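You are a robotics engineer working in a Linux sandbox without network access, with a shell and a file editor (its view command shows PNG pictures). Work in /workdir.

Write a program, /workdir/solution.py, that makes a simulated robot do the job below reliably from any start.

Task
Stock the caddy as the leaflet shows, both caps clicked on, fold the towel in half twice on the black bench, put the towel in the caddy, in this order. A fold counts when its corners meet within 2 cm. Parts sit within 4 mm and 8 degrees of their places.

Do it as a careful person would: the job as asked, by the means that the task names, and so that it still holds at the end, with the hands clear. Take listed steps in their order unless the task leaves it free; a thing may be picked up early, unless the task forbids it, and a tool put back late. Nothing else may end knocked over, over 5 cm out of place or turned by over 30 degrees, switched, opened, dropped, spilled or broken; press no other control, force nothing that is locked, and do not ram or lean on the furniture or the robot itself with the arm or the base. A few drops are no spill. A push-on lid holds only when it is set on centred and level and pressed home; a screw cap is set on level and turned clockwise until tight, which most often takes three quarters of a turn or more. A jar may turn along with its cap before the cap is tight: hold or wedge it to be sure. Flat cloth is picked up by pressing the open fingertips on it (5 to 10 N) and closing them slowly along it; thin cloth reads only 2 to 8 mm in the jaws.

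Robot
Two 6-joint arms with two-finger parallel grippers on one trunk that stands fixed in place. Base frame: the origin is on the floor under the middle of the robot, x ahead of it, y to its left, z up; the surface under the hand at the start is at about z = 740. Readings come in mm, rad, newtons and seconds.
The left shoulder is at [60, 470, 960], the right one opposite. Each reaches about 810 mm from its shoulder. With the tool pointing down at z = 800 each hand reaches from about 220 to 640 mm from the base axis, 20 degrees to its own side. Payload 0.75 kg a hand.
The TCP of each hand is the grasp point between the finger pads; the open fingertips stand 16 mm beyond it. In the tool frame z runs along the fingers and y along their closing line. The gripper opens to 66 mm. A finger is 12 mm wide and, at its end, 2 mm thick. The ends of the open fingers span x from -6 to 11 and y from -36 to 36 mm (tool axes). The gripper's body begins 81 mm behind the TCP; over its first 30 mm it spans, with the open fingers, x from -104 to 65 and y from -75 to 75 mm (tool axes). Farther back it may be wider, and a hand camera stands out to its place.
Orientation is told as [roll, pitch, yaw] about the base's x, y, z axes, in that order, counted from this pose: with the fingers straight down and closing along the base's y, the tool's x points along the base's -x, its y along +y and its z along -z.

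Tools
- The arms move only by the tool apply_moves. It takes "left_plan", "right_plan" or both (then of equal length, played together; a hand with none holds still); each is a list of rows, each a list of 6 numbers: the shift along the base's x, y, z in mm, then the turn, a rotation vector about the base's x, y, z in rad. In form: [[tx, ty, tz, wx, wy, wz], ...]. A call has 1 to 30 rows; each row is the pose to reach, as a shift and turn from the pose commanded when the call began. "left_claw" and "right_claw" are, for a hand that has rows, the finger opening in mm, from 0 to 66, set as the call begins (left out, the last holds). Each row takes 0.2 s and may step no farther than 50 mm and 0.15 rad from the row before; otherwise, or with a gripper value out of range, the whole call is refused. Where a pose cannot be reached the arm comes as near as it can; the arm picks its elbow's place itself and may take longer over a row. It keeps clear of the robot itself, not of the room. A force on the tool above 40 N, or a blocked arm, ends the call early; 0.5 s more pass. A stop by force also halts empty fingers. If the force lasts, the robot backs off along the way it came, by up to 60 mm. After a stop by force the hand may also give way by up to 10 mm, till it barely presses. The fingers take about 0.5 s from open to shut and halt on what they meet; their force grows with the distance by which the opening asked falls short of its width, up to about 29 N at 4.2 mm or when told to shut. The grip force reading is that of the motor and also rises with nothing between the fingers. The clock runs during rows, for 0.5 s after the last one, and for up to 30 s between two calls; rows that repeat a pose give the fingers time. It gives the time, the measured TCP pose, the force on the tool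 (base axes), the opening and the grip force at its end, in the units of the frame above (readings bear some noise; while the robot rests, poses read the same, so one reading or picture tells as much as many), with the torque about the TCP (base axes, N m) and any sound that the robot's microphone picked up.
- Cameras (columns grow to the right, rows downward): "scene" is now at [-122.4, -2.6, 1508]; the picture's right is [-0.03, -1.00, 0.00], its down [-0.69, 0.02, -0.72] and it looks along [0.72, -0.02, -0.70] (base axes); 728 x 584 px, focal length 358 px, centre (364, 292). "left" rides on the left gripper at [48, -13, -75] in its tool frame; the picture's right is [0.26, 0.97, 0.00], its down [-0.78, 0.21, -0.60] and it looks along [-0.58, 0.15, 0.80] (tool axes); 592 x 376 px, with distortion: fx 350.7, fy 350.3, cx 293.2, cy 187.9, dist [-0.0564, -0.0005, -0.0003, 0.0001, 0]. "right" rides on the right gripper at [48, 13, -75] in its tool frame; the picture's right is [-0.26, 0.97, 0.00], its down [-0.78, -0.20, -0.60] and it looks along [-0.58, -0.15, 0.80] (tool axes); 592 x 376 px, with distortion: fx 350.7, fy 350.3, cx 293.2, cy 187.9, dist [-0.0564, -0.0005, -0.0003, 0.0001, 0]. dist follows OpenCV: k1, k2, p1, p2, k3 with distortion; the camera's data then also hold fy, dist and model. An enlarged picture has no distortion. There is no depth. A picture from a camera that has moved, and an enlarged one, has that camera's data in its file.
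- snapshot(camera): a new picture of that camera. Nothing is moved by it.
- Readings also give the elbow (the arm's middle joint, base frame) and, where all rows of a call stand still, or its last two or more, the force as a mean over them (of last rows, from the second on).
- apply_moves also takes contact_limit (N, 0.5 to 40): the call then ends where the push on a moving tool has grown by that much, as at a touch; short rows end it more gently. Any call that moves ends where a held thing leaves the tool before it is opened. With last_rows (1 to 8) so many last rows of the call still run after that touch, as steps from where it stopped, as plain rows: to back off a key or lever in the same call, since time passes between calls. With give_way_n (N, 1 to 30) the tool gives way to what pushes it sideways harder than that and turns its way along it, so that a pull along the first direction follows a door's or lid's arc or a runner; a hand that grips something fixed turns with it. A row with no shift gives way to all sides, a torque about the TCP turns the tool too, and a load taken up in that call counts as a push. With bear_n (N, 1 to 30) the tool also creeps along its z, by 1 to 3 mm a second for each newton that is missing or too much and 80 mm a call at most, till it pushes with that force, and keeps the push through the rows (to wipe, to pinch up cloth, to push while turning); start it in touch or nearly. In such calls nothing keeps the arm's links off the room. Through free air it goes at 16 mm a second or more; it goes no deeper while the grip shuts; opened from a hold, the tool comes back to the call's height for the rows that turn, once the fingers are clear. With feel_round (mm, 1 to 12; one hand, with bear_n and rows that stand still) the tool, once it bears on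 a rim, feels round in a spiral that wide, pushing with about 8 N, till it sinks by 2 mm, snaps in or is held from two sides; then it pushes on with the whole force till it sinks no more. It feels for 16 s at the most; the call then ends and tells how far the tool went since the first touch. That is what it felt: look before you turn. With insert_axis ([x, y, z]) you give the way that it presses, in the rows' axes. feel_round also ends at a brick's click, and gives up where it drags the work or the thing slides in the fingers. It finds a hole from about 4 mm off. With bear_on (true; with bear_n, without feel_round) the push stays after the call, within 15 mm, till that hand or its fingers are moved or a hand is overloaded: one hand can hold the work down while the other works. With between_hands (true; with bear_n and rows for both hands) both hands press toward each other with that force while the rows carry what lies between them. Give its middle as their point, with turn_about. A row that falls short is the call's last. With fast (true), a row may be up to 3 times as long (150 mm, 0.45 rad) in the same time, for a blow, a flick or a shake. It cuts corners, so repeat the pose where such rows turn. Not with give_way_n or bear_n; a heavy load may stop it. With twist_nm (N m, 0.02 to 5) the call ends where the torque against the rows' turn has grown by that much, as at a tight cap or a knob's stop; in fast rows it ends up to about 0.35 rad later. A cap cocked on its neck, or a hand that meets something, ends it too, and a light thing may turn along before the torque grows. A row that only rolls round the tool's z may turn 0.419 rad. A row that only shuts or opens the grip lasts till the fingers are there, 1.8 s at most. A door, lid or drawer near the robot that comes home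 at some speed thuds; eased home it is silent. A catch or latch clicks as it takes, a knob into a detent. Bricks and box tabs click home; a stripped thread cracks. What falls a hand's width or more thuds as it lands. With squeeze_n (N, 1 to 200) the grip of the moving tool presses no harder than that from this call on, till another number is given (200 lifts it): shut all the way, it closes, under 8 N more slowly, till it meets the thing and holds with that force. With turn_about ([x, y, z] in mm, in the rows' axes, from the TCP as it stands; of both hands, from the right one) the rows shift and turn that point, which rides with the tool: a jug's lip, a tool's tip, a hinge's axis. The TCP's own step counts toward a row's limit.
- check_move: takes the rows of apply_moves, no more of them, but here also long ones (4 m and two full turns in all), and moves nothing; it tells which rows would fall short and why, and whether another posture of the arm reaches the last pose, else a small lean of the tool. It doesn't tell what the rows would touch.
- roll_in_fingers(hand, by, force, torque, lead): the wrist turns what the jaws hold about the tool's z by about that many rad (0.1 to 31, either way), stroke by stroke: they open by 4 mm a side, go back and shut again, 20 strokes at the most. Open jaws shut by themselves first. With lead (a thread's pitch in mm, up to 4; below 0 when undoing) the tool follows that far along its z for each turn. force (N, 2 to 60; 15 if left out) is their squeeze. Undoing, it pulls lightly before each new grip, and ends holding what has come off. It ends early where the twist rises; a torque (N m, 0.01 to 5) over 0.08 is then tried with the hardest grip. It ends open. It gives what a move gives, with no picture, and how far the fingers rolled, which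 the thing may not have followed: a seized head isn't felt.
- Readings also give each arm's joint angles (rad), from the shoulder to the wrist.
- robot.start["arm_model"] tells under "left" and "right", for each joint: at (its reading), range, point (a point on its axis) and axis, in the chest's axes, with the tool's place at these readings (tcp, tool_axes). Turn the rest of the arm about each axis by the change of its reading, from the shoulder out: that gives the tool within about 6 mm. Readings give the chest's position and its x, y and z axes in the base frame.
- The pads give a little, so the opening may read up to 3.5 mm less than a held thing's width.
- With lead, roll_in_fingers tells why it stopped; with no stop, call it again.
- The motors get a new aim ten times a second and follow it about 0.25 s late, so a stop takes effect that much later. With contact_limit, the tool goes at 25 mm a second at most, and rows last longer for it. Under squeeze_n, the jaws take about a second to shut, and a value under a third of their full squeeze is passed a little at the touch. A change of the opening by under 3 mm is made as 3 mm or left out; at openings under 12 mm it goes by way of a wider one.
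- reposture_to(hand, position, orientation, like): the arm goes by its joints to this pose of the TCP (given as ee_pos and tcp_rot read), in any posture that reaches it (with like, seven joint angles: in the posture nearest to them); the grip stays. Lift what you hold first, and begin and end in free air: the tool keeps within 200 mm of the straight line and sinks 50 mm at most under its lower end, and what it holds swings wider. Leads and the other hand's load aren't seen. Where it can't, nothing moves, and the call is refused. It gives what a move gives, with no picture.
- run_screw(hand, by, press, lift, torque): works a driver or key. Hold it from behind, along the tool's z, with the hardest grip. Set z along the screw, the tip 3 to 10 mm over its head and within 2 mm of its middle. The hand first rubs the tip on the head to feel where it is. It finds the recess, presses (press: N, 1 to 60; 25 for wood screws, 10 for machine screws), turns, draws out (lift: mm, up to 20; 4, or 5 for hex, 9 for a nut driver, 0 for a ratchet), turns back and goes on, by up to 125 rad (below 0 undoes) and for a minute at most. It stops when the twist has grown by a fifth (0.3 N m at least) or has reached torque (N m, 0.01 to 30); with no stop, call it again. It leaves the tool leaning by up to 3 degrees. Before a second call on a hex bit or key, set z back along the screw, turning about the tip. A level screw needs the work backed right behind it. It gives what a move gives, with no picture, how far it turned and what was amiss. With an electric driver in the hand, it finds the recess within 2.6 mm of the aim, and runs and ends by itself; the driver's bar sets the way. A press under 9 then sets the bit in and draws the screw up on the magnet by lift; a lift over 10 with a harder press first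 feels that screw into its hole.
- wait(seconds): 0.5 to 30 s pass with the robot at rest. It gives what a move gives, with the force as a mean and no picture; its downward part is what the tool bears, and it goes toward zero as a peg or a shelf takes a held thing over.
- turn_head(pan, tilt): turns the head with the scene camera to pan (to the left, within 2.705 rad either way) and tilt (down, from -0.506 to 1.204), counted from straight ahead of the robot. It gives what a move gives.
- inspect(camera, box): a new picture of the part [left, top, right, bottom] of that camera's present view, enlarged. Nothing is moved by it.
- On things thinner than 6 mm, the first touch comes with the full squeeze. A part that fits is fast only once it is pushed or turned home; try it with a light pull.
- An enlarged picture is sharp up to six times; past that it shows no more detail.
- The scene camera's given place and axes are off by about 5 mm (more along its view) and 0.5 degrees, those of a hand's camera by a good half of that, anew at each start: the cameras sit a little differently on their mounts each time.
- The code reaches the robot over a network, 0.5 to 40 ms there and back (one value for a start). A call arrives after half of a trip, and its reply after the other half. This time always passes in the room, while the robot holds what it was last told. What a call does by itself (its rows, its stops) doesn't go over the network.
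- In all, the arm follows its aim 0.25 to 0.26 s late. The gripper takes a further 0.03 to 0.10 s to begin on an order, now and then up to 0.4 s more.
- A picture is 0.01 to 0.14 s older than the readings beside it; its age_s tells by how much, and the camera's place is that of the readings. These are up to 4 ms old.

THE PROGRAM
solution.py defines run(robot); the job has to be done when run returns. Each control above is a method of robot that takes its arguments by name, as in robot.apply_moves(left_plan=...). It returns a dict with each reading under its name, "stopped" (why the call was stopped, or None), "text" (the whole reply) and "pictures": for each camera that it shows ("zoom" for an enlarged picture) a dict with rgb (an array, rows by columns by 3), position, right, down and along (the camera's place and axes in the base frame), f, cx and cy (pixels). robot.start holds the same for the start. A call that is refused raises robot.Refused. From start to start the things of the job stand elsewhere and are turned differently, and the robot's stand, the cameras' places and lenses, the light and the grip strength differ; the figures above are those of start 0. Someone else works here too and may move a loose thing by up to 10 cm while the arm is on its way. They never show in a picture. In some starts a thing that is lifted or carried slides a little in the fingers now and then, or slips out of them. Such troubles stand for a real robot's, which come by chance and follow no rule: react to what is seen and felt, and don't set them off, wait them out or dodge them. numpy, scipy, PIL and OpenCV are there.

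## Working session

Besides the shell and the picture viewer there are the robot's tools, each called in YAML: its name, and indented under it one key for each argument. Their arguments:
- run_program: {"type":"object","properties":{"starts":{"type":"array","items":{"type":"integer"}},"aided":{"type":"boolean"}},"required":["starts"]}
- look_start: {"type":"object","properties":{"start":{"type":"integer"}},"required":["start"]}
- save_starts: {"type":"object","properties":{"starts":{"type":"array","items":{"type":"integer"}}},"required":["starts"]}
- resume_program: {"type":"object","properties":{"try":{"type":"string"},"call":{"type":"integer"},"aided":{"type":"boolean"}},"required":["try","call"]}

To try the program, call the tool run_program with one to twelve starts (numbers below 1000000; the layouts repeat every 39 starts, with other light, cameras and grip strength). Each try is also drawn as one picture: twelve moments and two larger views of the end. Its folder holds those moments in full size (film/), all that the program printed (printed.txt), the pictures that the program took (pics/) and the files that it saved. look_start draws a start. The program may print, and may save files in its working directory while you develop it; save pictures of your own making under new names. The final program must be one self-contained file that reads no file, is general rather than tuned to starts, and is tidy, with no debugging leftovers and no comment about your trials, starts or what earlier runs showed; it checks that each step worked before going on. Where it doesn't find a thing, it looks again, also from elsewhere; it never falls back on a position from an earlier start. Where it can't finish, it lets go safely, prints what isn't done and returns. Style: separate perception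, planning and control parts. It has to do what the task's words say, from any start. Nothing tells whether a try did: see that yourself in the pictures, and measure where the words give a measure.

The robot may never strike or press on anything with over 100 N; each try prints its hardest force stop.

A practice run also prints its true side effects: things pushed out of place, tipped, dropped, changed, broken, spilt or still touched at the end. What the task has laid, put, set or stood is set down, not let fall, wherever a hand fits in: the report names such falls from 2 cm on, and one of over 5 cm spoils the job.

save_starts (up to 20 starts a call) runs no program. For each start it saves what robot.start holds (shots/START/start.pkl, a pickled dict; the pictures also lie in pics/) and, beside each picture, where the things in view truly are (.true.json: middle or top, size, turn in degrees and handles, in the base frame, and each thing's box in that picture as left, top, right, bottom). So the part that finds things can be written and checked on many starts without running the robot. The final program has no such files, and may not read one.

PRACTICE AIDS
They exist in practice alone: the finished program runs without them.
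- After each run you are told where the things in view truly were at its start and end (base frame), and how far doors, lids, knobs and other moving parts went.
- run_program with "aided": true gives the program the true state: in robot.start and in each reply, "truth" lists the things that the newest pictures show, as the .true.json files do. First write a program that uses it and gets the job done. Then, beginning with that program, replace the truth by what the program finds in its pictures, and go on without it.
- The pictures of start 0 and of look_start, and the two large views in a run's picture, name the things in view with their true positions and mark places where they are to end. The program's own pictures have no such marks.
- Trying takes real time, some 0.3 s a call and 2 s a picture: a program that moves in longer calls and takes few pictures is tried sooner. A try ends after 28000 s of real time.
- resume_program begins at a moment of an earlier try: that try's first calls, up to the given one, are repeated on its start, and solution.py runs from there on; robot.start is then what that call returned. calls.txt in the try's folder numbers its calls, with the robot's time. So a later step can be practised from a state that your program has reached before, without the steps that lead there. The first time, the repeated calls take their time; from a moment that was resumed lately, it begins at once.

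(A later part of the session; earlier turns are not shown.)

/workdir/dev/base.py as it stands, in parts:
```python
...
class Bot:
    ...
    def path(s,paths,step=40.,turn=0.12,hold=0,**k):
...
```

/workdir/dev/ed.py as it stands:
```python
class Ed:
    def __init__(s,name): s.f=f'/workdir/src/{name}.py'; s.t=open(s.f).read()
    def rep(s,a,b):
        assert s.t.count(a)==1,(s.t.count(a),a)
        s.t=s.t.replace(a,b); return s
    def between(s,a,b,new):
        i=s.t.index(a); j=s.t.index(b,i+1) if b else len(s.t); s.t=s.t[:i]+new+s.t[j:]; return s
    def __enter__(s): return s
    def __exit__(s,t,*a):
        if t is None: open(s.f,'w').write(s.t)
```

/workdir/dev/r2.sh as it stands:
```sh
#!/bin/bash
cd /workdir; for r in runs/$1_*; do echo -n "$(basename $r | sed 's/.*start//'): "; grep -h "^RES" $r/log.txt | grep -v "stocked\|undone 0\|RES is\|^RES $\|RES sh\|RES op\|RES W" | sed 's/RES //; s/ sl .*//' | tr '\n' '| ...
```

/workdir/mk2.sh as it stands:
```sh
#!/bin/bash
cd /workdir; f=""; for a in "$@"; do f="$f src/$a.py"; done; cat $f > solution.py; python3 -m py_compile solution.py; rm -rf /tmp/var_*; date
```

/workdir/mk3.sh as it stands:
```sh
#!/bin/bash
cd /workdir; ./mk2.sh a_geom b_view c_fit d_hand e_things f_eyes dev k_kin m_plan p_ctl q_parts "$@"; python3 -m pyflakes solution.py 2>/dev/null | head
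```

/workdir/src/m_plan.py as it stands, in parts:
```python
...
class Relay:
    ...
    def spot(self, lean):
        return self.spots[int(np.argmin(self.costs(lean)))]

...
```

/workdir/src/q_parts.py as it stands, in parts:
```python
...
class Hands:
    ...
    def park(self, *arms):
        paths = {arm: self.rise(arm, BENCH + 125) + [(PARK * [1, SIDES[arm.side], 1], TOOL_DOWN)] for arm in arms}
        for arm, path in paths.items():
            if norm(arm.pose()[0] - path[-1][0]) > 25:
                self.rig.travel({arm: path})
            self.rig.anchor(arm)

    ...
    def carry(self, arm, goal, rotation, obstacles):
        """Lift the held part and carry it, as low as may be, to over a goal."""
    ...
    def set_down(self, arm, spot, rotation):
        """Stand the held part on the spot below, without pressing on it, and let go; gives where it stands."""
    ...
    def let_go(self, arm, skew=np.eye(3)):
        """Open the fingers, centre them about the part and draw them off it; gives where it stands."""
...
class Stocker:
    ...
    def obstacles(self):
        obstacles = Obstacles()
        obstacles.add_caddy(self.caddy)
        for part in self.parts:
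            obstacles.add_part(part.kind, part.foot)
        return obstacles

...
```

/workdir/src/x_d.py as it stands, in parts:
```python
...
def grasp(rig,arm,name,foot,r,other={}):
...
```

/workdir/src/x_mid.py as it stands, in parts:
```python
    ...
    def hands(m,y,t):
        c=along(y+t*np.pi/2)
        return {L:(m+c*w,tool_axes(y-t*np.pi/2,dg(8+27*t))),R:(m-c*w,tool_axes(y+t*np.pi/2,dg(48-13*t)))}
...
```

```bash
cd /workdir; cat src/p_ctl.py src/dev.py; sed -n 286,314p src/q_parts.py
```

```text
# ======================================================================
# Control
# ======================================================================

class Arm:
    """One arm's state: what it reads and what it was told."""

    def __init__(self, rig, side):
        self.rig, self.side = rig, side
        self.chain = Chain(rig.readings, side)
        self.aim = None
        self.aim_known = False
        self.offset = Offset()
        self.held = None
        self.sinking = []

    def read(self, name):
        return self.rig.readings[f"{self.side}_{name}"]

    @property
    def opening(self):
        return self.read("opening")

    def pose(self):
        rotation = Rotation.from_euler("xyz", self.read("tcp_rot")).as_matrix() @ TOOL_DOWN
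        return np.array(self.read("ee_pos"), float), rotation

    def joints(self):
        return self.chain.inverse(*self.pose(), np.array(self.read("joint angles"))[Chain.MOVING])

    def guess_aim(self, pushing=0.0):
        """Reckon the commanded pose anew, after the robot changed it by itself."""
        position = self.pose()[0]
        joints = self.joints() - self.chain.trailing(position)[0]
        position, rotation, _ = self.chain.forward(joints)
        self.aim, self.aim_known = (position - pushing * UP, rotation), False

    def aims_for(self, poses, push=1.0):
        """Commands that bring the tool through these poses despite sag and, by the share push, friction."""
        joints = self.joints()
        sag, band = self.chain.trailing(self.pose()[0])
        lag = joints - self.chain.inverse(*self.aim, joints)
        drag = np.clip((sag - lag) / band, -1, 1)
        rest = lag - (sag - band * drag)
        aims = []
        for position, rotation in poses:
            target = self.chain.inverse(position, rotation, joints)
            drag = np.clip(drag + (target - joints) / 0.003, -1, 1)
            if self.aim_known:
                rest = rest * np.exp(-np.abs(target - joints) / 0.05)
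            sag, band = self.chain.trailing(position)
            aims.append(self.chain.forward(target - (sag - push * band * drag) - rest)[:2])
            joints = target
        return aims


class Rig:
    """The robot's controls, in absolute poses."""

    def __init__(self, robot):
        self.robot, self.readings = robot, robot.start
        self.calls = 0  # dev
        self.arms = {side: Arm(self, side) for side in SIDES}
        self.left, self.right = self.arms["left"], self.arms["right"]
        for arm in self.arms.values():
            arm.guess_aim()

    def call(self, control, **arguments):
        reply = getattr(self.robot, control)(**arguments)
        if "left_ee_pos" in reply:
            self.readings = reply
        dev_call(self, control, arguments, reply)  # dev
        return reply

    def anchor(self, arm):
        """Make the commanded pose known again. The hand must be in free air."""
        if arm.aim_known:
            return
        position, rotation = arm.aim
        angles = Rotation.from_matrix(rotation @ TOOL_DOWN).as_euler("xyz")
        try:
            reply = self.call("reposture_to", hand=arm.side, position=position.tolist(),
                              orientation=angles.tolist(), like=arm.read("joint angles"))
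            arm.aim_known = not reply["stopped"]
        except self.robot.Refused:
            pass

    def can_reach(self, arm, poses):
        rows = [np.r_[position - arm.aim[0], turn_of(rotation @ arm.aim[1].T)].tolist() for position, rotation in poses]
        reply = self.call("check_move", **{f"{arm.side}_plan": rows})
        dev_log("check", reply["text"][:200])  # dev
        return "fall short" not in reply["text"]

    def send(self, aims, **options):
        """Play commanded poses, a list for each arm, in calls of 30 rows at the most."""
        count = len(next(iter(aims.values())))
        for first in range(0, count, 30):
            plans = {}
            for arm, poses in aims.items():
                plans[f"{arm.side}_plan"] = [
                    np.r_[position - arm.aim[0], turn_of(rotation @ arm.aim[1].T)].tolist()
                    for position, rotation in poses[first:first + 30]]
            reply = self.call("apply_moves", **plans, **options)
            for arm, poses in aims.items():
                arm.aim = poses[min(first + 30, count) - 1]
                if reply["stopped"]:
                    arm.aim, arm.aim_known = arm.pose(), False
                elif "bear_n" in options or f"{arm.side} hand out of reach" in reply["text"]:
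                    arm.guess_aim(options.get("bear_n", 0.0))
            if reply["stopped"] or not all(arm.aim is poses[min(first + 30, count) - 1] for arm, poses in aims.items()):
                break
        return reply

    def follow(self, paths, speed=150.0, **options):
        """Move one or both tools through waypoints, starting and ending gently."""
        routes = {arm: [arm.pose()] + list(path) for arm, path in paths.items()}
        lengths = np.max([[max(norm(b[0] - a[0]), 270 * norm(turn_of(b[1] @ a[1].T)), 1e-3)
                           for a, b in zip(route, route[1:])] for route in routes.values()], axis=0)
        marks = np.r_[0, np.cumsum(lengths)]
        stations, done = [], 0.0
        while done < marks[-1]:
            done = min(marks[-1], done + min(0.2 * speed, 8 + done, 4 + 0.5 * (marks[-1] - done)))
            stations.append(done)
        aims = {}
        for arm, route in routes.items():
            poses = []
            for station in stations:
                i = min(np.searchsorted(marks, station) - 1, len(lengths) - 1)
                share, (p, r), (q, s) = (station - marks[i]) / lengths[i], route[i], route[i + 1]
                poses.append((p + share * (q - p), turn(share * turn_of(s @ r.T)) @ r))
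            aims[arm] = arm.aims_for(poses)
        return self.send(split_long_steps(aims), **options)

    def travel(self, paths, speed=240.0, **options):
        """Follow waypoints through free air."""
        reply = self.follow(paths, speed, **options)
        if reply["stopped"]:
            raise Failure(f"a move was cut short ({reply['stopped']})")

    def move(self, arm, position, rotation=None, **options):
        rotation = arm.pose()[1] if rotation is None else rotation
        return self.follow({arm: [(position, rotation)]}, **options)

    def settle(self, targets, within=1.5, tries=4):
        """Nudge the tools till their readings are at the targets; tells the error left."""
        for attempt in range(tries + 1):
            errors = {arm: max(norm(p - arm.pose()[0]), 100 * norm(turn_of(r @ arm.pose()[1].T)))
                      for arm, (p, r) in targets.items()}
            astray = {arm: [targets[arm]] for arm in targets if errors[arm] > within}
            if not astray or attempt == tries:
                break
            self.travel(astray)
        dev_log("settled", attempt, list(errors.values()))  # dev
        return max(errors.values())

    def sink(self, arm, height, rotation):
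        """Lower the TCP straight down to a height, in steps that cannot overshoot it."""
        position = arm.pose()[0]
        self.travel({arm: [(at_height(position, min(position[2], height + 7)), rotation)]}, 80)
        for _ in range(3):
            short = arm.pose()[0][2] - height
            if short > 2:
                self.send({arm: [(arm.aim[0] - min(short - 1, 8) * UP, arm.aim[1])]})

    def relax(self, arm):
        """Take the push off the joints, so that the tool creeps no farther."""
        self.send(split_long_steps({arm: arm.aims_for([arm.pose()], push=0.0)}))

    def stay(self, arms, rows=1, **options):
        return self.send({arm: [arm.aim] * rows for arm in arms}, **options)

    def claw(self, arms, opening, rows=1, **options):
        return self.stay(arms, rows, **{f"{arm.side}_claw": float(opening) for arm in arms}, **options)


def split_long_steps(aims):
    """Put in rows wherever a step between commanded poses is too long for one row."""
    result = {arm: [] for arm in aims}
    last = {arm: arm.aim for arm in aims}
    for row in zip(*aims.values()):
        steps = {arm: (p - last[arm][0], turn_of(r @ last[arm][1].T)) for arm, (p, r) in zip(aims, row)}
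        count = 1 + int(max(max(norm(shift) / 48, norm(w) / 0.14) for shift, w in steps.values()))
        for arm, (shift, w) in steps.items():
            p, r = last[arm]
            result[arm] += [(p + shift * k / count, turn(w * k / count) @ r) for k in range(1, count + 1)]
            last[arm] = result[arm][-1]
    return result


import json, pickle, time, os
_LOG = None
TRUTH = []
def dev_log(*a):
    global _LOG
    if _LOG is None: _LOG = open('log.txt', 'w')
    def f(x):
        if isinstance(x, (np.ndarray, float, np.floating)): return np.round(x, 1 if np.abs(x).max(initial=0) > 20 else 2).tolist()
        if isinstance(x, (list, tuple)): return [f(y) for y in x]
        return x
    print(*[f(x) for x in a], file=_LOG, flush=True)
def dev_call(rig, control, arguments, reply):
    rig.calls += 1
    if 'truth' in reply: TRUTH[:] = reply['truth']
    if 'left_ee_pos' in reply:
        extra = [l for l in reply['text'].split('\n') if not l.startswith(('left_', 'right_', 'chest', 'head', 'time', 'left j', 'right j', 'stops so'))]
        opts = {k: v for k, v in arguments.items() if not k.endswith('plan') and k not in ('like', 'position', 'orientation')}
        hs = [h for h in SIDES if h + '_plan' in arguments or arguments.get('hand') == h]
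        dev_log(' #', rig.calls, reply['time_s'], control[:5], *[x for h in hs for x in (h[0].upper(), reply[h + '_ee_pos'], 'F', reply[h + '_force'], 'op', reply[h + '_opening'])], opts or '', extra or '')
    for name, pic in reply.get('pictures', {}).items():
        os.makedirs('p', exist_ok=True)
        cv2.imwrite(f'p/{rig.calls:03d}_{name}.png', pic['rgb'][:, :, ::-1])
        d = {k: np.asarray(v).tolist() for k, v in pic.items() if k != 'rgb'}
        d['readings'] = {k: v for k, v in rig.readings.items() if k.startswith(('left_', 'right_'))}
        d['camera'] = arguments.get('camera'); d['truth'] = reply.get('truth')
        json.dump(d, open(f'p/{rig.calls:03d}_{name}.json', 'w'))
def truth(name, key=None): return [t for t in TRUTH if t['name'] == name and (key is None or key in t)]
def variant(n, tag):
    for i in range(999):
        try: os.makedirs(f'/tmp/var_{tag}/{i}'); return i % n
        except FileExistsError: pass
def dev_zoom(rig, pts):
    c = rig.robot.start['pictures'].get('scene') or rig.call('snapshot', camera='scene')['pictures']['scene']
    d = np.array(pts, float) - c['position']; z = d @ c['along']
    u = np.stack([c['cx'] + c['f'] * (d @ c['right']) / z, c['cy'] + c['f'] * (d @ c['down']) / z], -1)
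    rig.call('inspect', camera='scene', box=[int(x) for x in (*np.maximum(u.min(0), 0), *np.minimum(u.max(0), (728, 584)))])

NAMES={'brush':'round brush','red tape':'red tape roll','blue tape':'blue tape roll','bag roll':'waste bag roll','cap':'peg cap'}
def dev_near(kind,p):
    T=truth(NAMES[kind.name],'centre')
    if not T: return None,None
    t=min(T,key=lambda t:norm((np.array(t['centre'])-p)[:2])); return at_height(t['centre'],t['centre'][2]-t['size'][2]/2),t['tilt']
def dev_part(tag,arm,s,guess):
    f,tilt=dev_near(s.kind,s.foot)
    dev_log(tag,s.kind.name,s.foot,'d',s.foot-guess,'q',s.share,s.contrast,s.seen,'tilt',round(np.degrees(s.pose.tilt),1),*(('ERR',s.foot-f,tilt) if f is not None else ()))
def dev_held(arm,view,s):
    p=view.tool.inverse()@s.pose
    dev_log('held',s.kind.name,p.origin,'d',p.origin-arm.held.pose.origin,'dax',np.degrees(p.axes[:,2]-arm.held.pose.axes[:,2]),'q',s.share,s.contrast,s.seen,'true',*dev_near(s.kind,s.foot))
def dev_caddy(tag,s,guess=None):
    if s is None: return
    t=truth('caddy','top')
    dev_log(tag,s.foot,'yaw',round(np.degrees(heading(s.pose.axes[:,0])),1),'tilt',round(np.degrees(s.pose.tilt),1),'q',s.share,s.contrast,s.seen,*(('d',s.pose(THICK_PEG)-guess(THICK_PEG)) if guess else ()),*(('true',t[0]['top'],t[0]['yaw']) if t else ()))
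def dev_true(seat):
    t=truth('caddy','top')
    if not t: return
    P=Pose(at_height(t[0]['top'],740),turn(np.radians(t[0]['yaw']+90)*UP)); f,tilt=dev_near(seat.kind,P(seat.foot))
    if f is not None: dev_log('true miss',P.inverse()(f)-seat.foot,tilt)
def dev_leaflet(rig):
    dev_zoom(rig,[[700,-100,740],[700,-600,740],[850,-100,1020],[850,-600,1020]]); dev_log('LEAFLET',rig.calls)
def dev_corners():
    t=truth('towel'); return np.array(t[0]['own_corners']) if t else None
def dev_spread(C): return round(max(norm((a-b)[:2]) for a in C for b in C))
def dev_towel(t):
    dev_log('towel',t.middle,t.length,t.width,round(t.area/402/297,2),'corners',*[t.corner(a,b)[:2] for a,b in((-1,1),(-1,-1),(1,-1),(1,1))],'true',dev_corners())
def dev_hang(rig,arm,c):
    dev_zoom(rig,[c+[-120,170,0],c+[-120,-170,0],c+[200,170,300],c+[200,-170,300]])
    C=dev_corners()
    if C is not None: dev_log('hang',arm.opening,(C-arm.pose()[0]).round())
def dev_bench(rig): dev_zoom(rig,[[200,550,740],[200,-550,740],[800,550,800],[800,-550,800]]); dev_log('PICF',rig.calls)
def dev_variant():
    v=variant(len(VARS),'k'); dev_log('VARIANT',v); P.update(VARS[v]); dev_log('RES',*[x for k,x in VARS[v].items() if k not in B or B[k]!=x])
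    for k,x in VARS[v].items():
        if '.' in k: setattr(globals()[k.split('.')[0]+'_PINCH'],k.split('.')[1],x)
def dev_rep(tag,rig,flip=False):
    H=dev_corners(); dev_log('PIC'+tag,rig.calls)
    if H is not None: dev_log('RES',tag,dev_spread(H),((H-H[1])@turn(np.pi*flip*UP))[[0,2,3],:2].round())
def dev_step(name,job):
    rig=job.rig; D=dev_corners()
    if name==LEAFLET[-1].name: t=job.stocker.towel; dev_log('RES stocked',round(rig.readings['time_s']),round(t.length),round(t.width))
    if 'first' in name and D is not None: dev_log('RES F1',(D[3]-D[0])[:2],(D[2]-D[1])[:2]); dev_log('PIC1',rig.calls)
    if 'second' in name: dev_rep('2',rig)
    if 'in the caddy' in name: dev_rep('3',rig,True)
def dev_dump(tag,**k):
    import types
    v=k['view']; P_=lambda p:(p.origin,p.axes); t=truth('caddy','top'); seat=k['seat']; f,tilt=dev_near(seat.kind,k['part'].origin)
    d=dict(eye=v.eye,axes=v.axes,focal=v.focal,centre=v.centre,bend=v.bend,size=v.size,rgb=v.rgb.astype(np.float16),hidden=v.hidden>0,filled=[LEAFLET.index(s) for s in k['filled']],seat=LEAFLET.index(seat),caddy=P_(k['caddy']),prior=P_(k['prior']),part=P_(k['part']),true=t,foot=f)
    if seat.kind is BRUSH: os.makedirs(tag,exist_ok=True); pickle.dump(d,open(f'{tag}/{len(os.listdir(tag)):02d}.pkl','wb'))
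def dev_fallen(s):
    T=truth(NAMES[s.kind.name],'centre'); c=s.pose(s.kind.solid.middle); t=min(T,key=lambda t:norm(np.array(t['centre'])-c),default=None)
    dev_log('fallen',s.kind.name,c,'axis',s.pose.axes[:,2],'q',s.share,s.contrast,s.seen,*(('true',t['centre'],t['tilt']) if t else ()))
                position = vec(x, y * SIDES[arm.side], BENCH + 230)
                rotation = tool_axes(arm.chain.outward(position), max(0.0, arm.chain.least_lean(position)))
                self.hands.go_over(arm, position, rotation, BENCH + 200, **{f"{arm.side}_claw": 66.0})
                view = self.eyes.hand(arm)
                self.hide_filled(view, self.caddy_by_arm())
                for part in find_parts(view, kind, self.ground):
                    dev_part("search", arm, part, part.foot)  # dev
                    if part.quality > 0.5:
                        self.hands.park(arm)
                        part.pose, part.by_scene = part.pose.shifted(part.foot - arm.offset(part.foot)), False
                        return part
            self.hands.park(arm)
        raise Failure(f"the {kind.name} is not to be seen")

    def obstacles(self):
        obstacles = Obstacles()
        obstacles.add_caddy(self.caddy)
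        for part in self.parts:
            obstacles.add_part(part.kind, part.foot)
        return obstacles

    def planner(self, arm, kind, onward, towel, shifts=(0.0,)):
        def plan(seen, foot):
            obstacles = self.obstacles()
            if seen[2] < towel.top - 3:
                obstacles.add_towel(towel, seen)
            return plan_grasps(arm.chain, kind, foot, obstacles.shift(foot - seen), onward, shifts)
        return plan
```

```bash
cd /workdir; python3 - <<'P'
import sys; sys.path.insert(0,'dev')
from ed import Ed
with Ed('q_parts') as e:
    e.rep("""        stood = self.let_go(arm)
        if stood is not None:
            arm.sinking.append(stood[2] - spot[2] - held.bias)
        return stood
""","""        return self.let_go(arm)
""")
    e.rep("""        self.hands.carry(arm, goal, rotation, self.obstacles())
        stood = self.hands.set_down(arm, goal, rotation)
        self.hands.park(arm)
        if stood is not None and abs(grasp.lean) < 0.35:
""","""        self.hands.carry(arm, goal, rotation, self.obstacles())
        expected = goal[2] + arm.held.bias
        stood = self.hands.set_down(arm, goal, rotation)
        self.hands.park(arm)
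        if stood is None:
            return
        arm.sinking.append(stood[2] - expected)
        if abs(grasp.lean) < 0.35:
""")
P
./mk3.sh r_cloth x_v s_job; cat src/x_v.py
```

```text
B={}
VARS=[{}]
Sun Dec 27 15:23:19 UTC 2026
```

run_program:
  starts: [6,12,29,35,1001,1004,1002,3,36,5,21,28]
  aided: true

```text
start 6: the program ran to its end; ended at 551 s after 473 calls; force stops 0; side effects: none; picture: runs/070_start6/film.png
truly, at the start (base frame, mm): round brush middle [699.0, 375.0, 768.0], turned -165.0 degrees; red tape roll middle [469.0, 461.0, 749.0], turned -81.0 degrees; blue tape roll middle [371.0, 435.0, 749.0], turned -178.0 degrees; waste bag roll middle [388.0, 283.0, 770.0], turned -157.0 degrees; peg cap middle [521.0, 365.0, 748.0], turned -179.0 degrees; peg cap middle [519.0, 273.0, 748.0], turned -126.0 degrees; towel middle [546.0, 5.0, 743.0], its own corners [[395.0, 214.0, 743.0], [394.0, -188.0, 743.0], [691.0, -198.0, 743.0], [691.0, 204.0, 743.0]], 100% lying open; black bench top [664.0, -30.0, 740.0], turned 0.0 degrees; caddy top [510.0, -375.0, 744.0], turned -90.0 degrees
truly, at the end (base frame, mm): round brush middle [675.0, -303.0, 780.0], turned 119.0 degrees; red tape roll middle [675.0, -378.0, 779.0], turned -171.0 degrees; blue tape roll middle [675.0, -378.0, 798.0], turned 98.0 degrees; waste bag roll middle [674.0, -449.0, 800.0], turned 136.0 degrees; peg cap middle [674.0, -449.0, 840.0], turned 97.0 degrees; peg cap middle [674.0, -379.0, 818.0], turned 165.0 degrees; towel middle [507.0, -396.0, 760.0], its own corners [[434.0, -316.0, 767.0], [433.0, -310.0, 747.0], [430.0, -306.0, 753.0], [432.0, -306.0, 759.0]], 25% lying open; black bench top [664.0, -30.0, 740.0], turned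 0.0 degrees; caddy top [512.0, -375.0, 744.0], turned -90.0 degrees; caddy middle [550.0, -375.0, 790.0], turned -90.0 degrees
The caddy is stocked and the folded towel lies in it.

start 12: the program ran to its end; ended at 626 s after 584 calls; force stops 0; side effects: none; picture: runs/070_start12/film.png
truly, at the start (base frame, mm): round brush middle [458.0, 405.0, 768.0], turned 3.0 degrees; red tape roll middle [364.0, 427.0, 749.0], turned -58.0 degrees; blue tape roll middle [367.0, 337.0, 749.0], turned -120.0 degrees; waste bag roll middle [699.0, 206.0, 770.0], turned 132.0 degrees; peg cap middle [619.0, 348.0, 748.0], turned -80.0 degrees; peg cap middle [559.0, 253.0, 748.0], turned -177.0 degrees; towel middle [540.0, -32.0, 743.0], its own corners [[376.0, 168.0, 743.0], [398.0, -233.0, 743.0], [695.0, -226.0, 743.0], [673.0, 175.0, 743.0]], 100% lying open; black bench top [614.0, -30.0, 740.0], turned 0.0 degrees; caddy top [460.0, -375.0, 744.0], turned -90.0 degrees; caddy middle [498.0, -375.0, 790.0], turned -90.0 degrees
truly, at the end (base frame, mm): round brush middle [623.0, -304.0, 780.0], turned -72.0 degrees; red tape roll middle [624.0, -379.0, 779.0], turned -141.0 degrees; blue tape roll middle [624.0, -379.0, 798.0], turned 169.0 degrees; waste bag roll middle [623.0, -449.0, 800.0], turned 59.0 degrees; peg cap middle [623.0, -449.0, 840.0], turned -166.0 degrees; peg cap middle [623.0, -379.0, 818.0], turned 117.0 degrees; towel middle [444.0, -390.0, 758.0], its own corners [[365.0, -315.0, 765.0], [363.0, -309.0, 747.0], [363.0, -299.0, 752.0], [364.0, -302.0, 759.0]], 26% lying open; black bench top [614.0, -30.0, 740.0], turned 0.0 degrees; caddy top [461.0, -375.0, 744.0], turned -90.0 degrees; caddy middle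 [498.0, -375.0, 790.0], turned -90.0 degrees
Setback: a move was cut short (stopped in row 7 (left hand): the held thing left the tool; the commanded pose is now the measured one)
Setback: a move was cut short (stopped in row 7 (left hand): the held thing left the tool; the commanded pose is now the measured one)
The caddy is stocked and the folded towel lies in it.

start 29: the program ran to its end; ended at 501 s after 466 calls; force stops 0; side effects: none; picture: runs/070_start29/film.png
truly, at the start (base frame, mm): round brush middle [705.0, 365.0, 768.0], turned -7.0 degrees; red tape roll middle [392.0, 317.0, 749.0], turned -15.0 degrees; blue tape roll middle [491.0, 342.0, 749.0], turned 130.0 degrees; waste bag roll middle [706.0, 205.0, 770.0], turned 45.0 degrees; peg cap middle [445.0, 459.0, 748.0], turned -48.0 degrees; peg cap middle [409.0, 246.0, 748.0], turned 16.0 degrees; towel middle [528.0, -31.0, 743.0], its own corners [[379.0, 180.0, 743.0], [374.0, -222.0, 743.0], [670.0, -236.0, 743.0], [676.0, 166.0, 743.0]], 100% lying open; black bench top [664.0, -30.0, 740.0], turned 0.0 degrees; caddy top [510.0, -375.0, 744.0], turned -90.0 degrees
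truly, at the end (base frame, mm): round brush middle [673.0, -301.0, 780.0], turned -85.0 degrees; red tape roll middle [674.0, -379.0, 779.0], turned -87.0 degrees; blue tape roll middle [674.0, -379.0, 798.0], turned 51.0 degrees; waste bag roll middle [675.0, -449.0, 800.0], turned -30.0 degrees; peg cap middle [674.0, -449.0, 840.0], turned -150.0 degrees; peg cap middle [673.0, -379.0, 818.0], turned -48.0 degrees; towel middle [515.0, -401.0, 760.0], its own corners [[439.0, -329.0, 765.0], [435.0, -321.0, 747.0], [432.0, -317.0, 753.0], [430.0, -320.0, 759.0]], 25% lying open; black bench top [664.0, -30.0, 740.0], turned 0.0 degrees; caddy top [511.0, -377.0, 744.0], turned -90.0 degrees; caddy middle [549.0, -376.0, 790.0], turned -90.0 degrees
The caddy is stocked and the folded towel lies in it.

start 35: the program ran to its end; ended at 104 s after 73 calls; force stops 0; side effects: none; picture: runs/070_start35/film.png
truly, at the start (base frame, mm): round brush middle [440.0, 243.0, 768.0], turned 170.0 degrees; red tape roll middle [451.0, 503.0, 749.0], turned -115.0 degrees; blue tape roll middle [672.0, 306.0, 749.0], turned 110.0 degrees; waste bag roll middle [494.0, 333.0, 770.0], turned 121.0 degrees; peg cap middle [352.0, 290.0, 748.0], turned 1.0 degrees; peg cap middle [697.0, 161.0, 748.0], turned -103.0 degrees; towel middle [529.0, 14.0, 743.0], its own corners [[370.0, 218.0, 743.0], [383.0, -184.0, 743.0], [680.0, -184.0, 743.0], [667.0, 218.0, 743.0]], 100% lying open; black bench top [614.0, -30.0, 740.0], turned 0.0 degrees; caddy top [460.0, -375.0, 744.0], turned -90.0 degrees; caddy middle [498.0, -375.0, 790.0], turned -90.0 degrees
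truly, at the end (base frame, mm): round brush middle [444.0, 226.0, 771.0], turned 165.0 degrees; red tape roll middle [451.0, 503.0, 749.0], turned -115.0 degrees; blue tape roll middle [672.0, 306.0, 749.0], turned 110.0 degrees; waste bag roll middle [494.0, 333.0, 770.0], turned 121.0 degrees; peg cap middle [352.0, 290.0, 748.0], turned 1.0 degrees; peg cap middle [697.0, 161.0, 748.0], turned -103.0 degrees; towel middle [529.0, 14.0, 743.0], its own corners [[370.0, 218.0, 743.0], [383.0, -184.0, 743.0], [680.0, -184.0, 743.0], [667.0, 218.0, 743.0]], 100% lying open; black bench top [614.0, -30.0, 740.0], turned 0.0 degrees; caddy top [460.0, -375.0, 744.0], turned -90.0 degrees; caddy middle [498.0, -375.0, 790.0], turned -90.0 degrees
Setback: a move was cut short (stopped in row 5 (left hand): the held thing left the tool; the commanded pose is now the measured one)
Setback: the brush is not where it was
Setback: the brush is not where it was
Setback: the brush is not where it was
Setback: the brush is not where it was
Setback: the brush is not where it was
Not done: the brush in the well; the red tape on the thick peg; the blue tape on the thick peg; the bag roll on the thin peg; a cap on the thin peg; a cap on the thick peg; the towel's first fold; the towel's second fold; the towel in the caddy.

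start 1001: the program ran to its end; ended at 530 s after 478 calls; force stops 0; side effects: none; picture: runs/070_start1001/film.png
truly, at the start (base frame, mm): round brush middle [318.0, 218.0, 768.0], turned 52.0 degrees; red tape roll middle [491.0, 274.0, 749.0], turned -162.0 degrees; blue tape roll middle [490.0, 405.0, 749.0], turned -164.0 degrees; waste bag roll middle [422.0, 269.0, 770.0], turned -80.0 degrees; peg cap middle [316.0, 344.0, 748.0], turned 76.0 degrees; peg cap middle [550.0, 197.0, 748.0], turned -121.0 degrees; towel middle [427.0, -93.0, 743.0], its own corners [[274.0, 115.0, 743.0], [276.0, -287.0, 743.0], [573.0, -295.0, 743.0], [571.0, 107.0, 743.0]], 100% lying open; black bench top [564.0, -80.0, 740.0], turned 0.0 degrees; caddy top [410.0, -425.0, 744.0], turned -90.0 degrees; caddy middle [448.0, -425.0, 790.0], turned -90.0 degrees
truly, at the end (base frame, mm): round brush middle [570.0, -352.0, 780.0], turned -11.0 degrees; red tape roll middle [572.0, -429.0, 779.0], turned 105.0 degrees; blue tape roll middle [572.0, -429.0, 798.0], turned 88.0 degrees; waste bag roll middle [571.0, -499.0, 800.0], turned -180.0 degrees; peg cap middle [571.0, -429.0, 818.0], turned -16.0 degrees; peg cap middle [571.0, -499.0, 840.0], turned 142.0 degrees; towel middle [423.0, -447.0, 760.0], its own corners [[344.0, -368.0, 768.0], [345.0, -377.0, 747.0], [340.0, -366.0, 752.0], [338.0, -360.0, 759.0]], 25% lying open; black bench top [564.0, -80.0, 740.0], turned 0.0 degrees; caddy top [409.0, -425.0, 744.0], turned -90.0 degrees; caddy middle [447.0, -425.0, 790.0], turned -90.0 degrees
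The caddy is stocked and the folded towel lies in it.

start 1004: the program ran to its end; ended at 530 s after 476 calls; force stops 0; side effects: none; picture: runs/070_start1004/film.png
truly, at the start (base frame, mm): round brush middle [705.0, 365.0, 768.0], turned -7.0 degrees; red tape roll middle [392.0, 317.0, 749.0], turned -15.0 degrees; blue tape roll middle [491.0, 342.0, 749.0], turned 130.0 degrees; waste bag roll middle [706.0, 205.0, 770.0], turned 45.0 degrees; peg cap middle [445.0, 459.0, 748.0], turned -48.0 degrees; peg cap middle [409.0, 246.0, 748.0], turned 16.0 degrees; towel middle [528.0, -31.0, 743.0], its own corners [[379.0, 180.0, 743.0], [374.0, -222.0, 743.0], [670.0, -236.0, 743.0], [676.0, 166.0, 743.0]], 100% lying open; black bench top [664.0, -30.0, 740.0], turned 0.0 degrees; caddy top [510.0, -375.0, 744.0], turned -90.0 degrees
truly, at the end (base frame, mm): round brush middle [671.0, -302.0, 780.0], turned -89.0 degrees; red tape roll middle [670.0, -380.0, 779.0], turned -91.0 degrees; blue tape roll middle [670.0, -380.0, 798.0], turned 47.0 degrees; waste bag roll middle [668.0, -449.0, 800.0], turned -33.0 degrees; peg cap middle [668.0, -450.0, 840.0], turned -149.0 degrees; peg cap middle [669.0, -380.0, 818.0], turned -49.0 degrees; towel middle [506.0, -396.0, 760.0], its own corners [[427.0, -319.0, 765.0], [428.0, -322.0, 747.0], [423.0, -309.0, 751.0], [424.0, -309.0, 759.0]], 25% lying open; black bench top [664.0, -30.0, 740.0], turned 0.0 degrees; caddy top [507.0, -374.0, 744.0], turned -91.0 degrees; caddy middle [545.0, -375.0, 790.0], turned -91.0 degrees
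The caddy is stocked and the folded towel lies in it.

start 1002: the program ran to its end; ended at 517 s after 468 calls; force stops 0; side effects: none; picture: runs/070_start1002/film.png
truly, at the start (base frame, mm): round brush middle [417.0, 453.0, 768.0], turned -120.0 degrees; red tape roll middle [681.0, 152.0, 749.0], turned -125.0 degrees; blue tape roll middle [342.0, 334.0, 749.0], turned 35.0 degrees; waste bag roll middle [481.0, 223.0, 770.0], turned -109.0 degrees; peg cap middle [618.0, 357.0, 748.0], turned 127.0 degrees; peg cap middle [593.0, 235.0, 748.0], turned -39.0 degrees; towel middle [470.0, -26.0, 743.0], its own corners [[329.0, 191.0, 743.0], [309.0, -211.0, 743.0], [605.0, -236.0, 743.0], [625.0, 166.0, 743.0]], 100% lying open; black bench top [614.0, -30.0, 740.0], turned 0.0 degrees; caddy top [460.0, -375.0, 744.0], turned -90.0 degrees
truly, at the end (base frame, mm): round brush middle [622.0, -303.0, 780.0], turned 148.0 degrees; red tape roll middle [624.0, -379.0, 779.0], turned 159.0 degrees; blue tape roll middle [624.0, -379.0, 798.0], turned -43.0 degrees; waste bag roll middle [623.0, -449.0, 800.0], turned 173.0 degrees; peg cap middle [623.0, -379.0, 818.0], turned 38.0 degrees; peg cap middle [623.0, -449.0, 840.0], turned -123.0 degrees; towel middle [439.0, -385.0, 757.0], its own corners [[361.0, -310.0, 767.0], [361.0, -302.0, 747.0], [359.0, -291.0, 751.0], [357.0, -296.0, 760.0]], 27% lying open; black bench top [614.0, -30.0, 740.0], turned 0.0 degrees; caddy top [461.0, -375.0, 744.0], turned -90.0 degrees; caddy middle [498.0, -375.0, 790.0], turned -90.0 degrees
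The caddy is stocked and the folded towel lies in it.

start 3: the program ran to its end; ended at 504 s after 475 calls; force stops 0; side effects: none; picture: runs/070_start3/film.png
truly, at the start (base frame, mm): round brush middle [304.0, 242.0, 768.0], turned -52.0 degrees; red tape roll middle [310.0, 378.0, 749.0], turned -46.0 degrees; blue tape roll middle [644.0, 268.0, 749.0], turned -20.0 degrees; waste bag roll middle [240.0, 462.0, 770.0], turned 151.0 degrees; peg cap middle [223.0, 308.0, 748.0], turned -29.0 degrees; peg cap middle [552.0, 327.0, 748.0], turned 95.0 degrees; towel middle [369.0, -27.0, 743.0], its own corners [[236.0, 195.0, 743.0], [201.0, -206.0, 743.0], [496.0, -241.0, 743.0], [531.0, 159.0, 743.0]], 100% lying open; black bench top [514.0, -30.0, 740.0], turned 0.0 degrees; caddy top [360.0, -375.0, 744.0], turned -90.0 degrees; caddy middle [398.0, -375.0, 790.0], turned -90.0 degrees
truly, at the end (base frame, mm): round brush middle [520.0, -303.0, 780.0], turned -114.0 degrees; red tape roll middle [522.0, -378.0, 779.0], turned -140.0 degrees; blue tape roll middle [522.0, -378.0, 798.0], turned -116.0 degrees; waste bag roll middle [522.0, -448.0, 800.0], turned 29.0 degrees; peg cap middle [522.0, -379.0, 818.0], turned -129.0 degrees; peg cap middle [522.0, -449.0, 840.0], turned -12.0 degrees; towel middle [353.0, -395.0, 760.0], its own corners [[281.0, -313.0, 767.0], [279.0, -309.0, 747.0], [278.0, -299.0, 752.0], [278.0, -303.0, 760.0]], 25% lying open; black bench top [514.0, -30.0, 740.0], turned 0.0 degrees; caddy top [360.0, -375.0, 744.0], turned -90.0 degrees; caddy middle [398.0, -375.0, 790.0], turned -90.0 degrees
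The caddy is stocked and the folded towel lies in it.

start 36: the program ran to its end; ended at 516 s after 480 calls; force stops 0; side effects: none; picture: runs/070_start36/film.png
truly, at the start (base frame, mm): round brush middle [288.0, 407.0, 768.0], turned -9.0 degrees; red tape roll middle [334.0, 327.0, 749.0], turned -116.0 degrees; blue tape roll middle [329.0, 232.0, 749.0], turned -76.0 degrees; waste bag roll middle [440.0, 351.0, 770.0], turned 137.0 degrees; peg cap middle [672.0, 186.0, 748.0], turned 80.0 degrees; peg cap middle [258.0, 285.0, 748.0], turned -100.0 degrees; towel middle [375.0, -35.0, 743.0], its own corners [[216.0, 169.0, 743.0], [229.0, -233.0, 743.0], [526.0, -233.0, 743.0], [513.0, 169.0, 743.0]], 100% lying open; black bench top [514.0, -30.0, 740.0], turned 0.0 degrees; caddy top [360.0, -375.0, 744.0], turned -90.0 degrees; caddy middle [398.0, -375.0, 790.0], turned -90.0 degrees
truly, at the end (base frame, mm): round brush middle [520.0, -304.0, 780.0], turned -103.0 degrees; red tape roll middle [523.0, -378.0, 779.0], turned 154.0 degrees; blue tape roll middle [523.0, -380.0, 798.0], turned -163.0 degrees; waste bag roll middle [522.0, -449.0, 800.0], turned 33.0 degrees; peg cap middle [522.0, -449.0, 840.0], turned -24.0 degrees; peg cap middle [522.0, -379.0, 818.0], turned -174.0 degrees; towel middle [359.0, -397.0, 760.0], its own corners [[280.0, -323.0, 767.0], [278.0, -323.0, 747.0], [275.0, -308.0, 750.0], [275.0, -314.0, 760.0]], 26% lying open; black bench top [514.0, -30.0, 740.0], turned 0.0 degrees; caddy top [360.0, -375.0, 744.0], turned -90.0 degrees; caddy middle [398.0, -375.0, 790.0], turned -90.0 degrees; leaflet middle [715.0, -346.0, 873.0], turned -90.0 degrees
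truly, parts that move: mailer tuck flap turns from 90 (shut) to 0 (open) degrees: -0 at the start, -0 to -0 on the way, -0 at the end
The caddy is stocked and the folded towel lies in it.

start 5: the program ran to its end; ended at 594 s after 500 calls; force stops 0; side effects: none; picture: runs/070_start5/film.png
truly, at the start (base frame, mm): round brush middle [433.0, 255.0, 768.0], turned -144.0 degrees; red tape roll middle [422.0, 408.0, 749.0], turned 166.0 degrees; blue tape roll middle [577.0, 226.0, 749.0], turned 89.0 degrees; waste bag roll middle [779.0, 289.0, 770.0], turned 166.0 degrees; peg cap middle [588.0, 330.0, 748.0], turned 70.0 degrees; peg cap middle [361.0, 313.0, 748.0], turned -148.0 degrees; towel middle [470.0, 30.0, 743.0], its own corners [[318.0, 240.0, 743.0], [318.0, -162.0, 743.0], [614.0, -172.0, 743.0], [608.0, 226.0, 762.0]], 100% lying open; black bench top [614.0, -30.0, 740.0], turned 0.0 degrees; caddy top [460.0, -375.0, 744.0], turned -90.0 degrees
truly, at the end (base frame, mm): round brush middle [620.0, -303.0, 780.0], turned 153.0 degrees; red tape roll middle [623.0, -379.0, 779.0], turned 77.0 degrees; blue tape roll middle [623.0, -380.0, 798.0], turned -8.0 degrees; waste bag roll middle [621.0, -449.0, 800.0], turned 80.0 degrees; peg cap middle [622.0, -449.0, 840.0], turned -23.0 degrees; peg cap middle [622.0, -379.0, 818.0], turned 140.0 degrees; towel middle [462.0, -395.0, 760.0], its own corners [[380.0, -313.0, 765.0], [392.0, -318.0, 747.0], [389.0, -307.0, 752.0], [385.0, -302.0, 760.0]], 26% lying open; black bench top [614.0, -30.0, 740.0], turned 0.0 degrees; caddy top [460.0, -375.0, 744.0], turned -90.0 degrees; caddy middle [498.0, -375.0, 790.0], turned -90.0 degrees
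The caddy is stocked and the folded towel lies in it.

start 21: the program ran to its end; ended at 420 s after 424 calls; force stops 0; side effects: caddy towel is still touched; picture: runs/070_start21/film.png
truly, at the start (base frame, mm): round brush middle [326.0, 361.0, 768.0], turned -10.0 degrees; red tape roll middle [272.0, 240.0, 749.0], turned 47.0 degrees; blue tape roll middle [500.0, 319.0, 749.0], turned -70.0 degrees; waste bag roll middle [521.0, 221.0, 770.0], turned -172.0 degrees; peg cap middle [697.0, 287.0, 748.0], turned -153.0 degrees; peg cap middle [636.0, 211.0, 748.0], turned 9.0 degrees; towel middle [431.0, -33.0, 743.0], its own corners [[286.0, 181.0, 743.0], [273.0, -221.0, 743.0], [570.0, -240.0, 743.0], [582.0, 162.0, 743.0]], 100% lying open; black bench top [564.0, -30.0, 740.0], turned 0.0 degrees; caddy top [410.0, -375.0, 744.0], turned -90.0 degrees; caddy middle [448.0, -375.0, 790.0], turned -90.0 degrees
truly, at the end (base frame, mm): round brush middle [568.0, -305.0, 780.0], turned -82.0 degrees; red tape roll middle [572.0, -380.0, 779.0], turned -11.0 degrees; blue tape roll middle [572.0, -380.0, 798.0], turned -161.0 degrees; waste bag roll middle [571.0, -450.0, 800.0], turned 102.0 degrees; peg cap middle [572.0, -450.0, 840.0], turned 107.0 degrees; peg cap middle [571.0, -380.0, 818.0], turned -54.0 degrees; towel middle [375.0, 479.0, 852.0], its own corners [[316.0, 434.0, 929.0], [302.0, 357.0, 743.0], [530.0, 466.0, 743.0], [273.0, 508.0, 919.0]], 36% lying open; black bench top [564.0, -30.0, 740.0], turned 0.0 degrees; caddy top [409.0, -378.0, 744.0], turned -89.0 degrees; caddy middle [447.0, -378.0, 790.0], turned -89.0 degrees
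Setback: the fingers did not catch the towel cleanly
Setback: the towel's edge is not where it should be
Setback: the towel's edge is not where it should be
Setback: the towel's edge is not where it should be
Not done: the towel's first fold; the towel's second fold; the towel in the caddy.

start 28: the program ran to its end; ended at 555 s after 502 calls; force stops 0; side effects: none; picture: runs/070_start28/film.png
truly, at the start (base frame, mm): round brush middle [439.0, 344.0, 768.0], turned -94.0 degrees; red tape roll middle [672.0, 236.0, 749.0], turned 73.0 degrees; blue tape roll middle [485.0, 221.0, 749.0], turned 33.0 degrees; waste bag roll middle [741.0, 383.0, 770.0], turned 113.0 degrees; peg cap middle [572.0, 304.0, 748.0], turned 179.0 degrees; peg cap middle [514.0, 405.0, 748.0], turned -176.0 degrees; towel middle [467.0, -41.0, 743.0], its own corners [[321.0, 172.0, 743.0], [310.0, -230.0, 743.0], [607.0, -247.0, 743.0], [617.0, 154.0, 743.0]], 100% lying open; black bench top [614.0, -30.0, 740.0], turned 0.0 degrees; caddy top [460.0, -375.0, 744.0], turned -90.0 degrees
truly, at the end (base frame, mm): round brush middle [623.0, -305.0, 780.0], turned -173.0 degrees; red tape roll middle [622.0, -380.0, 779.0], turned -16.0 degrees; blue tape roll middle [621.0, -380.0, 798.0], turned -39.0 degrees; waste bag roll middle [621.0, -449.0, 800.0], turned 11.0 degrees; peg cap middle [621.0, -449.0, 840.0], turned 86.0 degrees; peg cap middle [621.0, -379.0, 818.0], turned 93.0 degrees; towel middle [442.0, -385.0, 757.0], its own corners [[366.0, -313.0, 765.0], [364.0, -290.0, 747.0], [366.0, -280.0, 751.0], [374.0, -298.0, 760.0]], 27% lying open; black bench top [614.0, -30.0, 740.0], turned 0.0 degrees; caddy top [459.0,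 -375.0, 744.0], turned -90.0 degrees; caddy middle [497.0, -375.0, 790.0], turned -90.0 degrees
Setback: a move was cut short (stopped in row 9 (left hand): the held thing left the tool; the commanded pose is now the measured one)
The caddy is stocked and the folded towel lies in it.
```

```bash
cd /workdir; dev/r2.sh 070
```

```text
1001: RES|F1 [8,-14] [5,-14]|2 22 [[-3,-9],[6,-14],[3,-22]]|3 18 [[1,-9],[5,-11],[7,-17]]|
1002: RES|F1 [7,-14] [-1,-12]|2 15 [[-8,-3],[0,-13],[-1,-15]]|3 19 [[-0,8],[2,-11],[4,-6]]|
1004: RES|F1 [9,-12] [5,-11]|2 14 [[-3,-4],[5,-11],[3,-14]]|3 14 [[1,-3],[5,-13],[4,-13]]|
12: RES|FAIL 173  7 (left hand): the held thing lef|FAIL 188  7 (left hand): the held thing lef|F1 [4,-12] [-2,-11]|2 16 [[-7,-4],[-3,-12],[-5,-15]]|3 16 [[-2,6],[0,-10],[-1,-7]]|
21: RES|FAIL 411 the fingers did not catch the towel cleanly|FAIL 415 the towel's edge is not where it should be|FAIL 419 the towel's edge is not where it should be|FAIL 423 the towel's edge is not where it should be|undone 3|
28: RES|FAIL 275  9 (left hand): the held thing lef|F1 [-1,-11] [-4,-10]|2 16 [[-9,5],[-4,-10],[-13,-7]]|3 33 [[-2,23],[-2,-10],[-10,8]]|
29: RES|F1 [7,-14] [2,-13]|2 20 [[-9,3],[3,-13],[4,-11]]|3 14 [[-4,8],[3,-4],[5,-1]]|
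3: RES|F1 [6,-10] [1,-9]|2 12 [[-8,0],[0,-9],[-3,-11]]|3 14 [[-2,4],[1,-10],[1,-6]]|
35: RES|FAIL 29  5 (left hand): the held thing lef|FAIL 37 the brush is not where it was|FAIL 47 the brush is not where it was|FAIL 57 the brush is not where it was|FAIL 64 the brush is not where it was|FAIL 71 the brush is not where it was|undone 9|
36: RES|F1 [9,-13] [2,-12]|2 16 [[-9,-2],[2,-13],[-1,-15]]|3 16 [[-2,-0],[3,-15],[3,-9]]|
5: RES|F1 [-1,-10] [4,-9]|2 14 [[9,0],[4,-9],[5,-13]]|3 17 [[12,-5],[3,-11],[7,-16]]|
6: RES|F1 [7,-11] [3,-10]|2 13 [[-4,1],[3,-10],[0,-11]]|3 11 [[-1,6],[3,-4],[1,-4]]|
```

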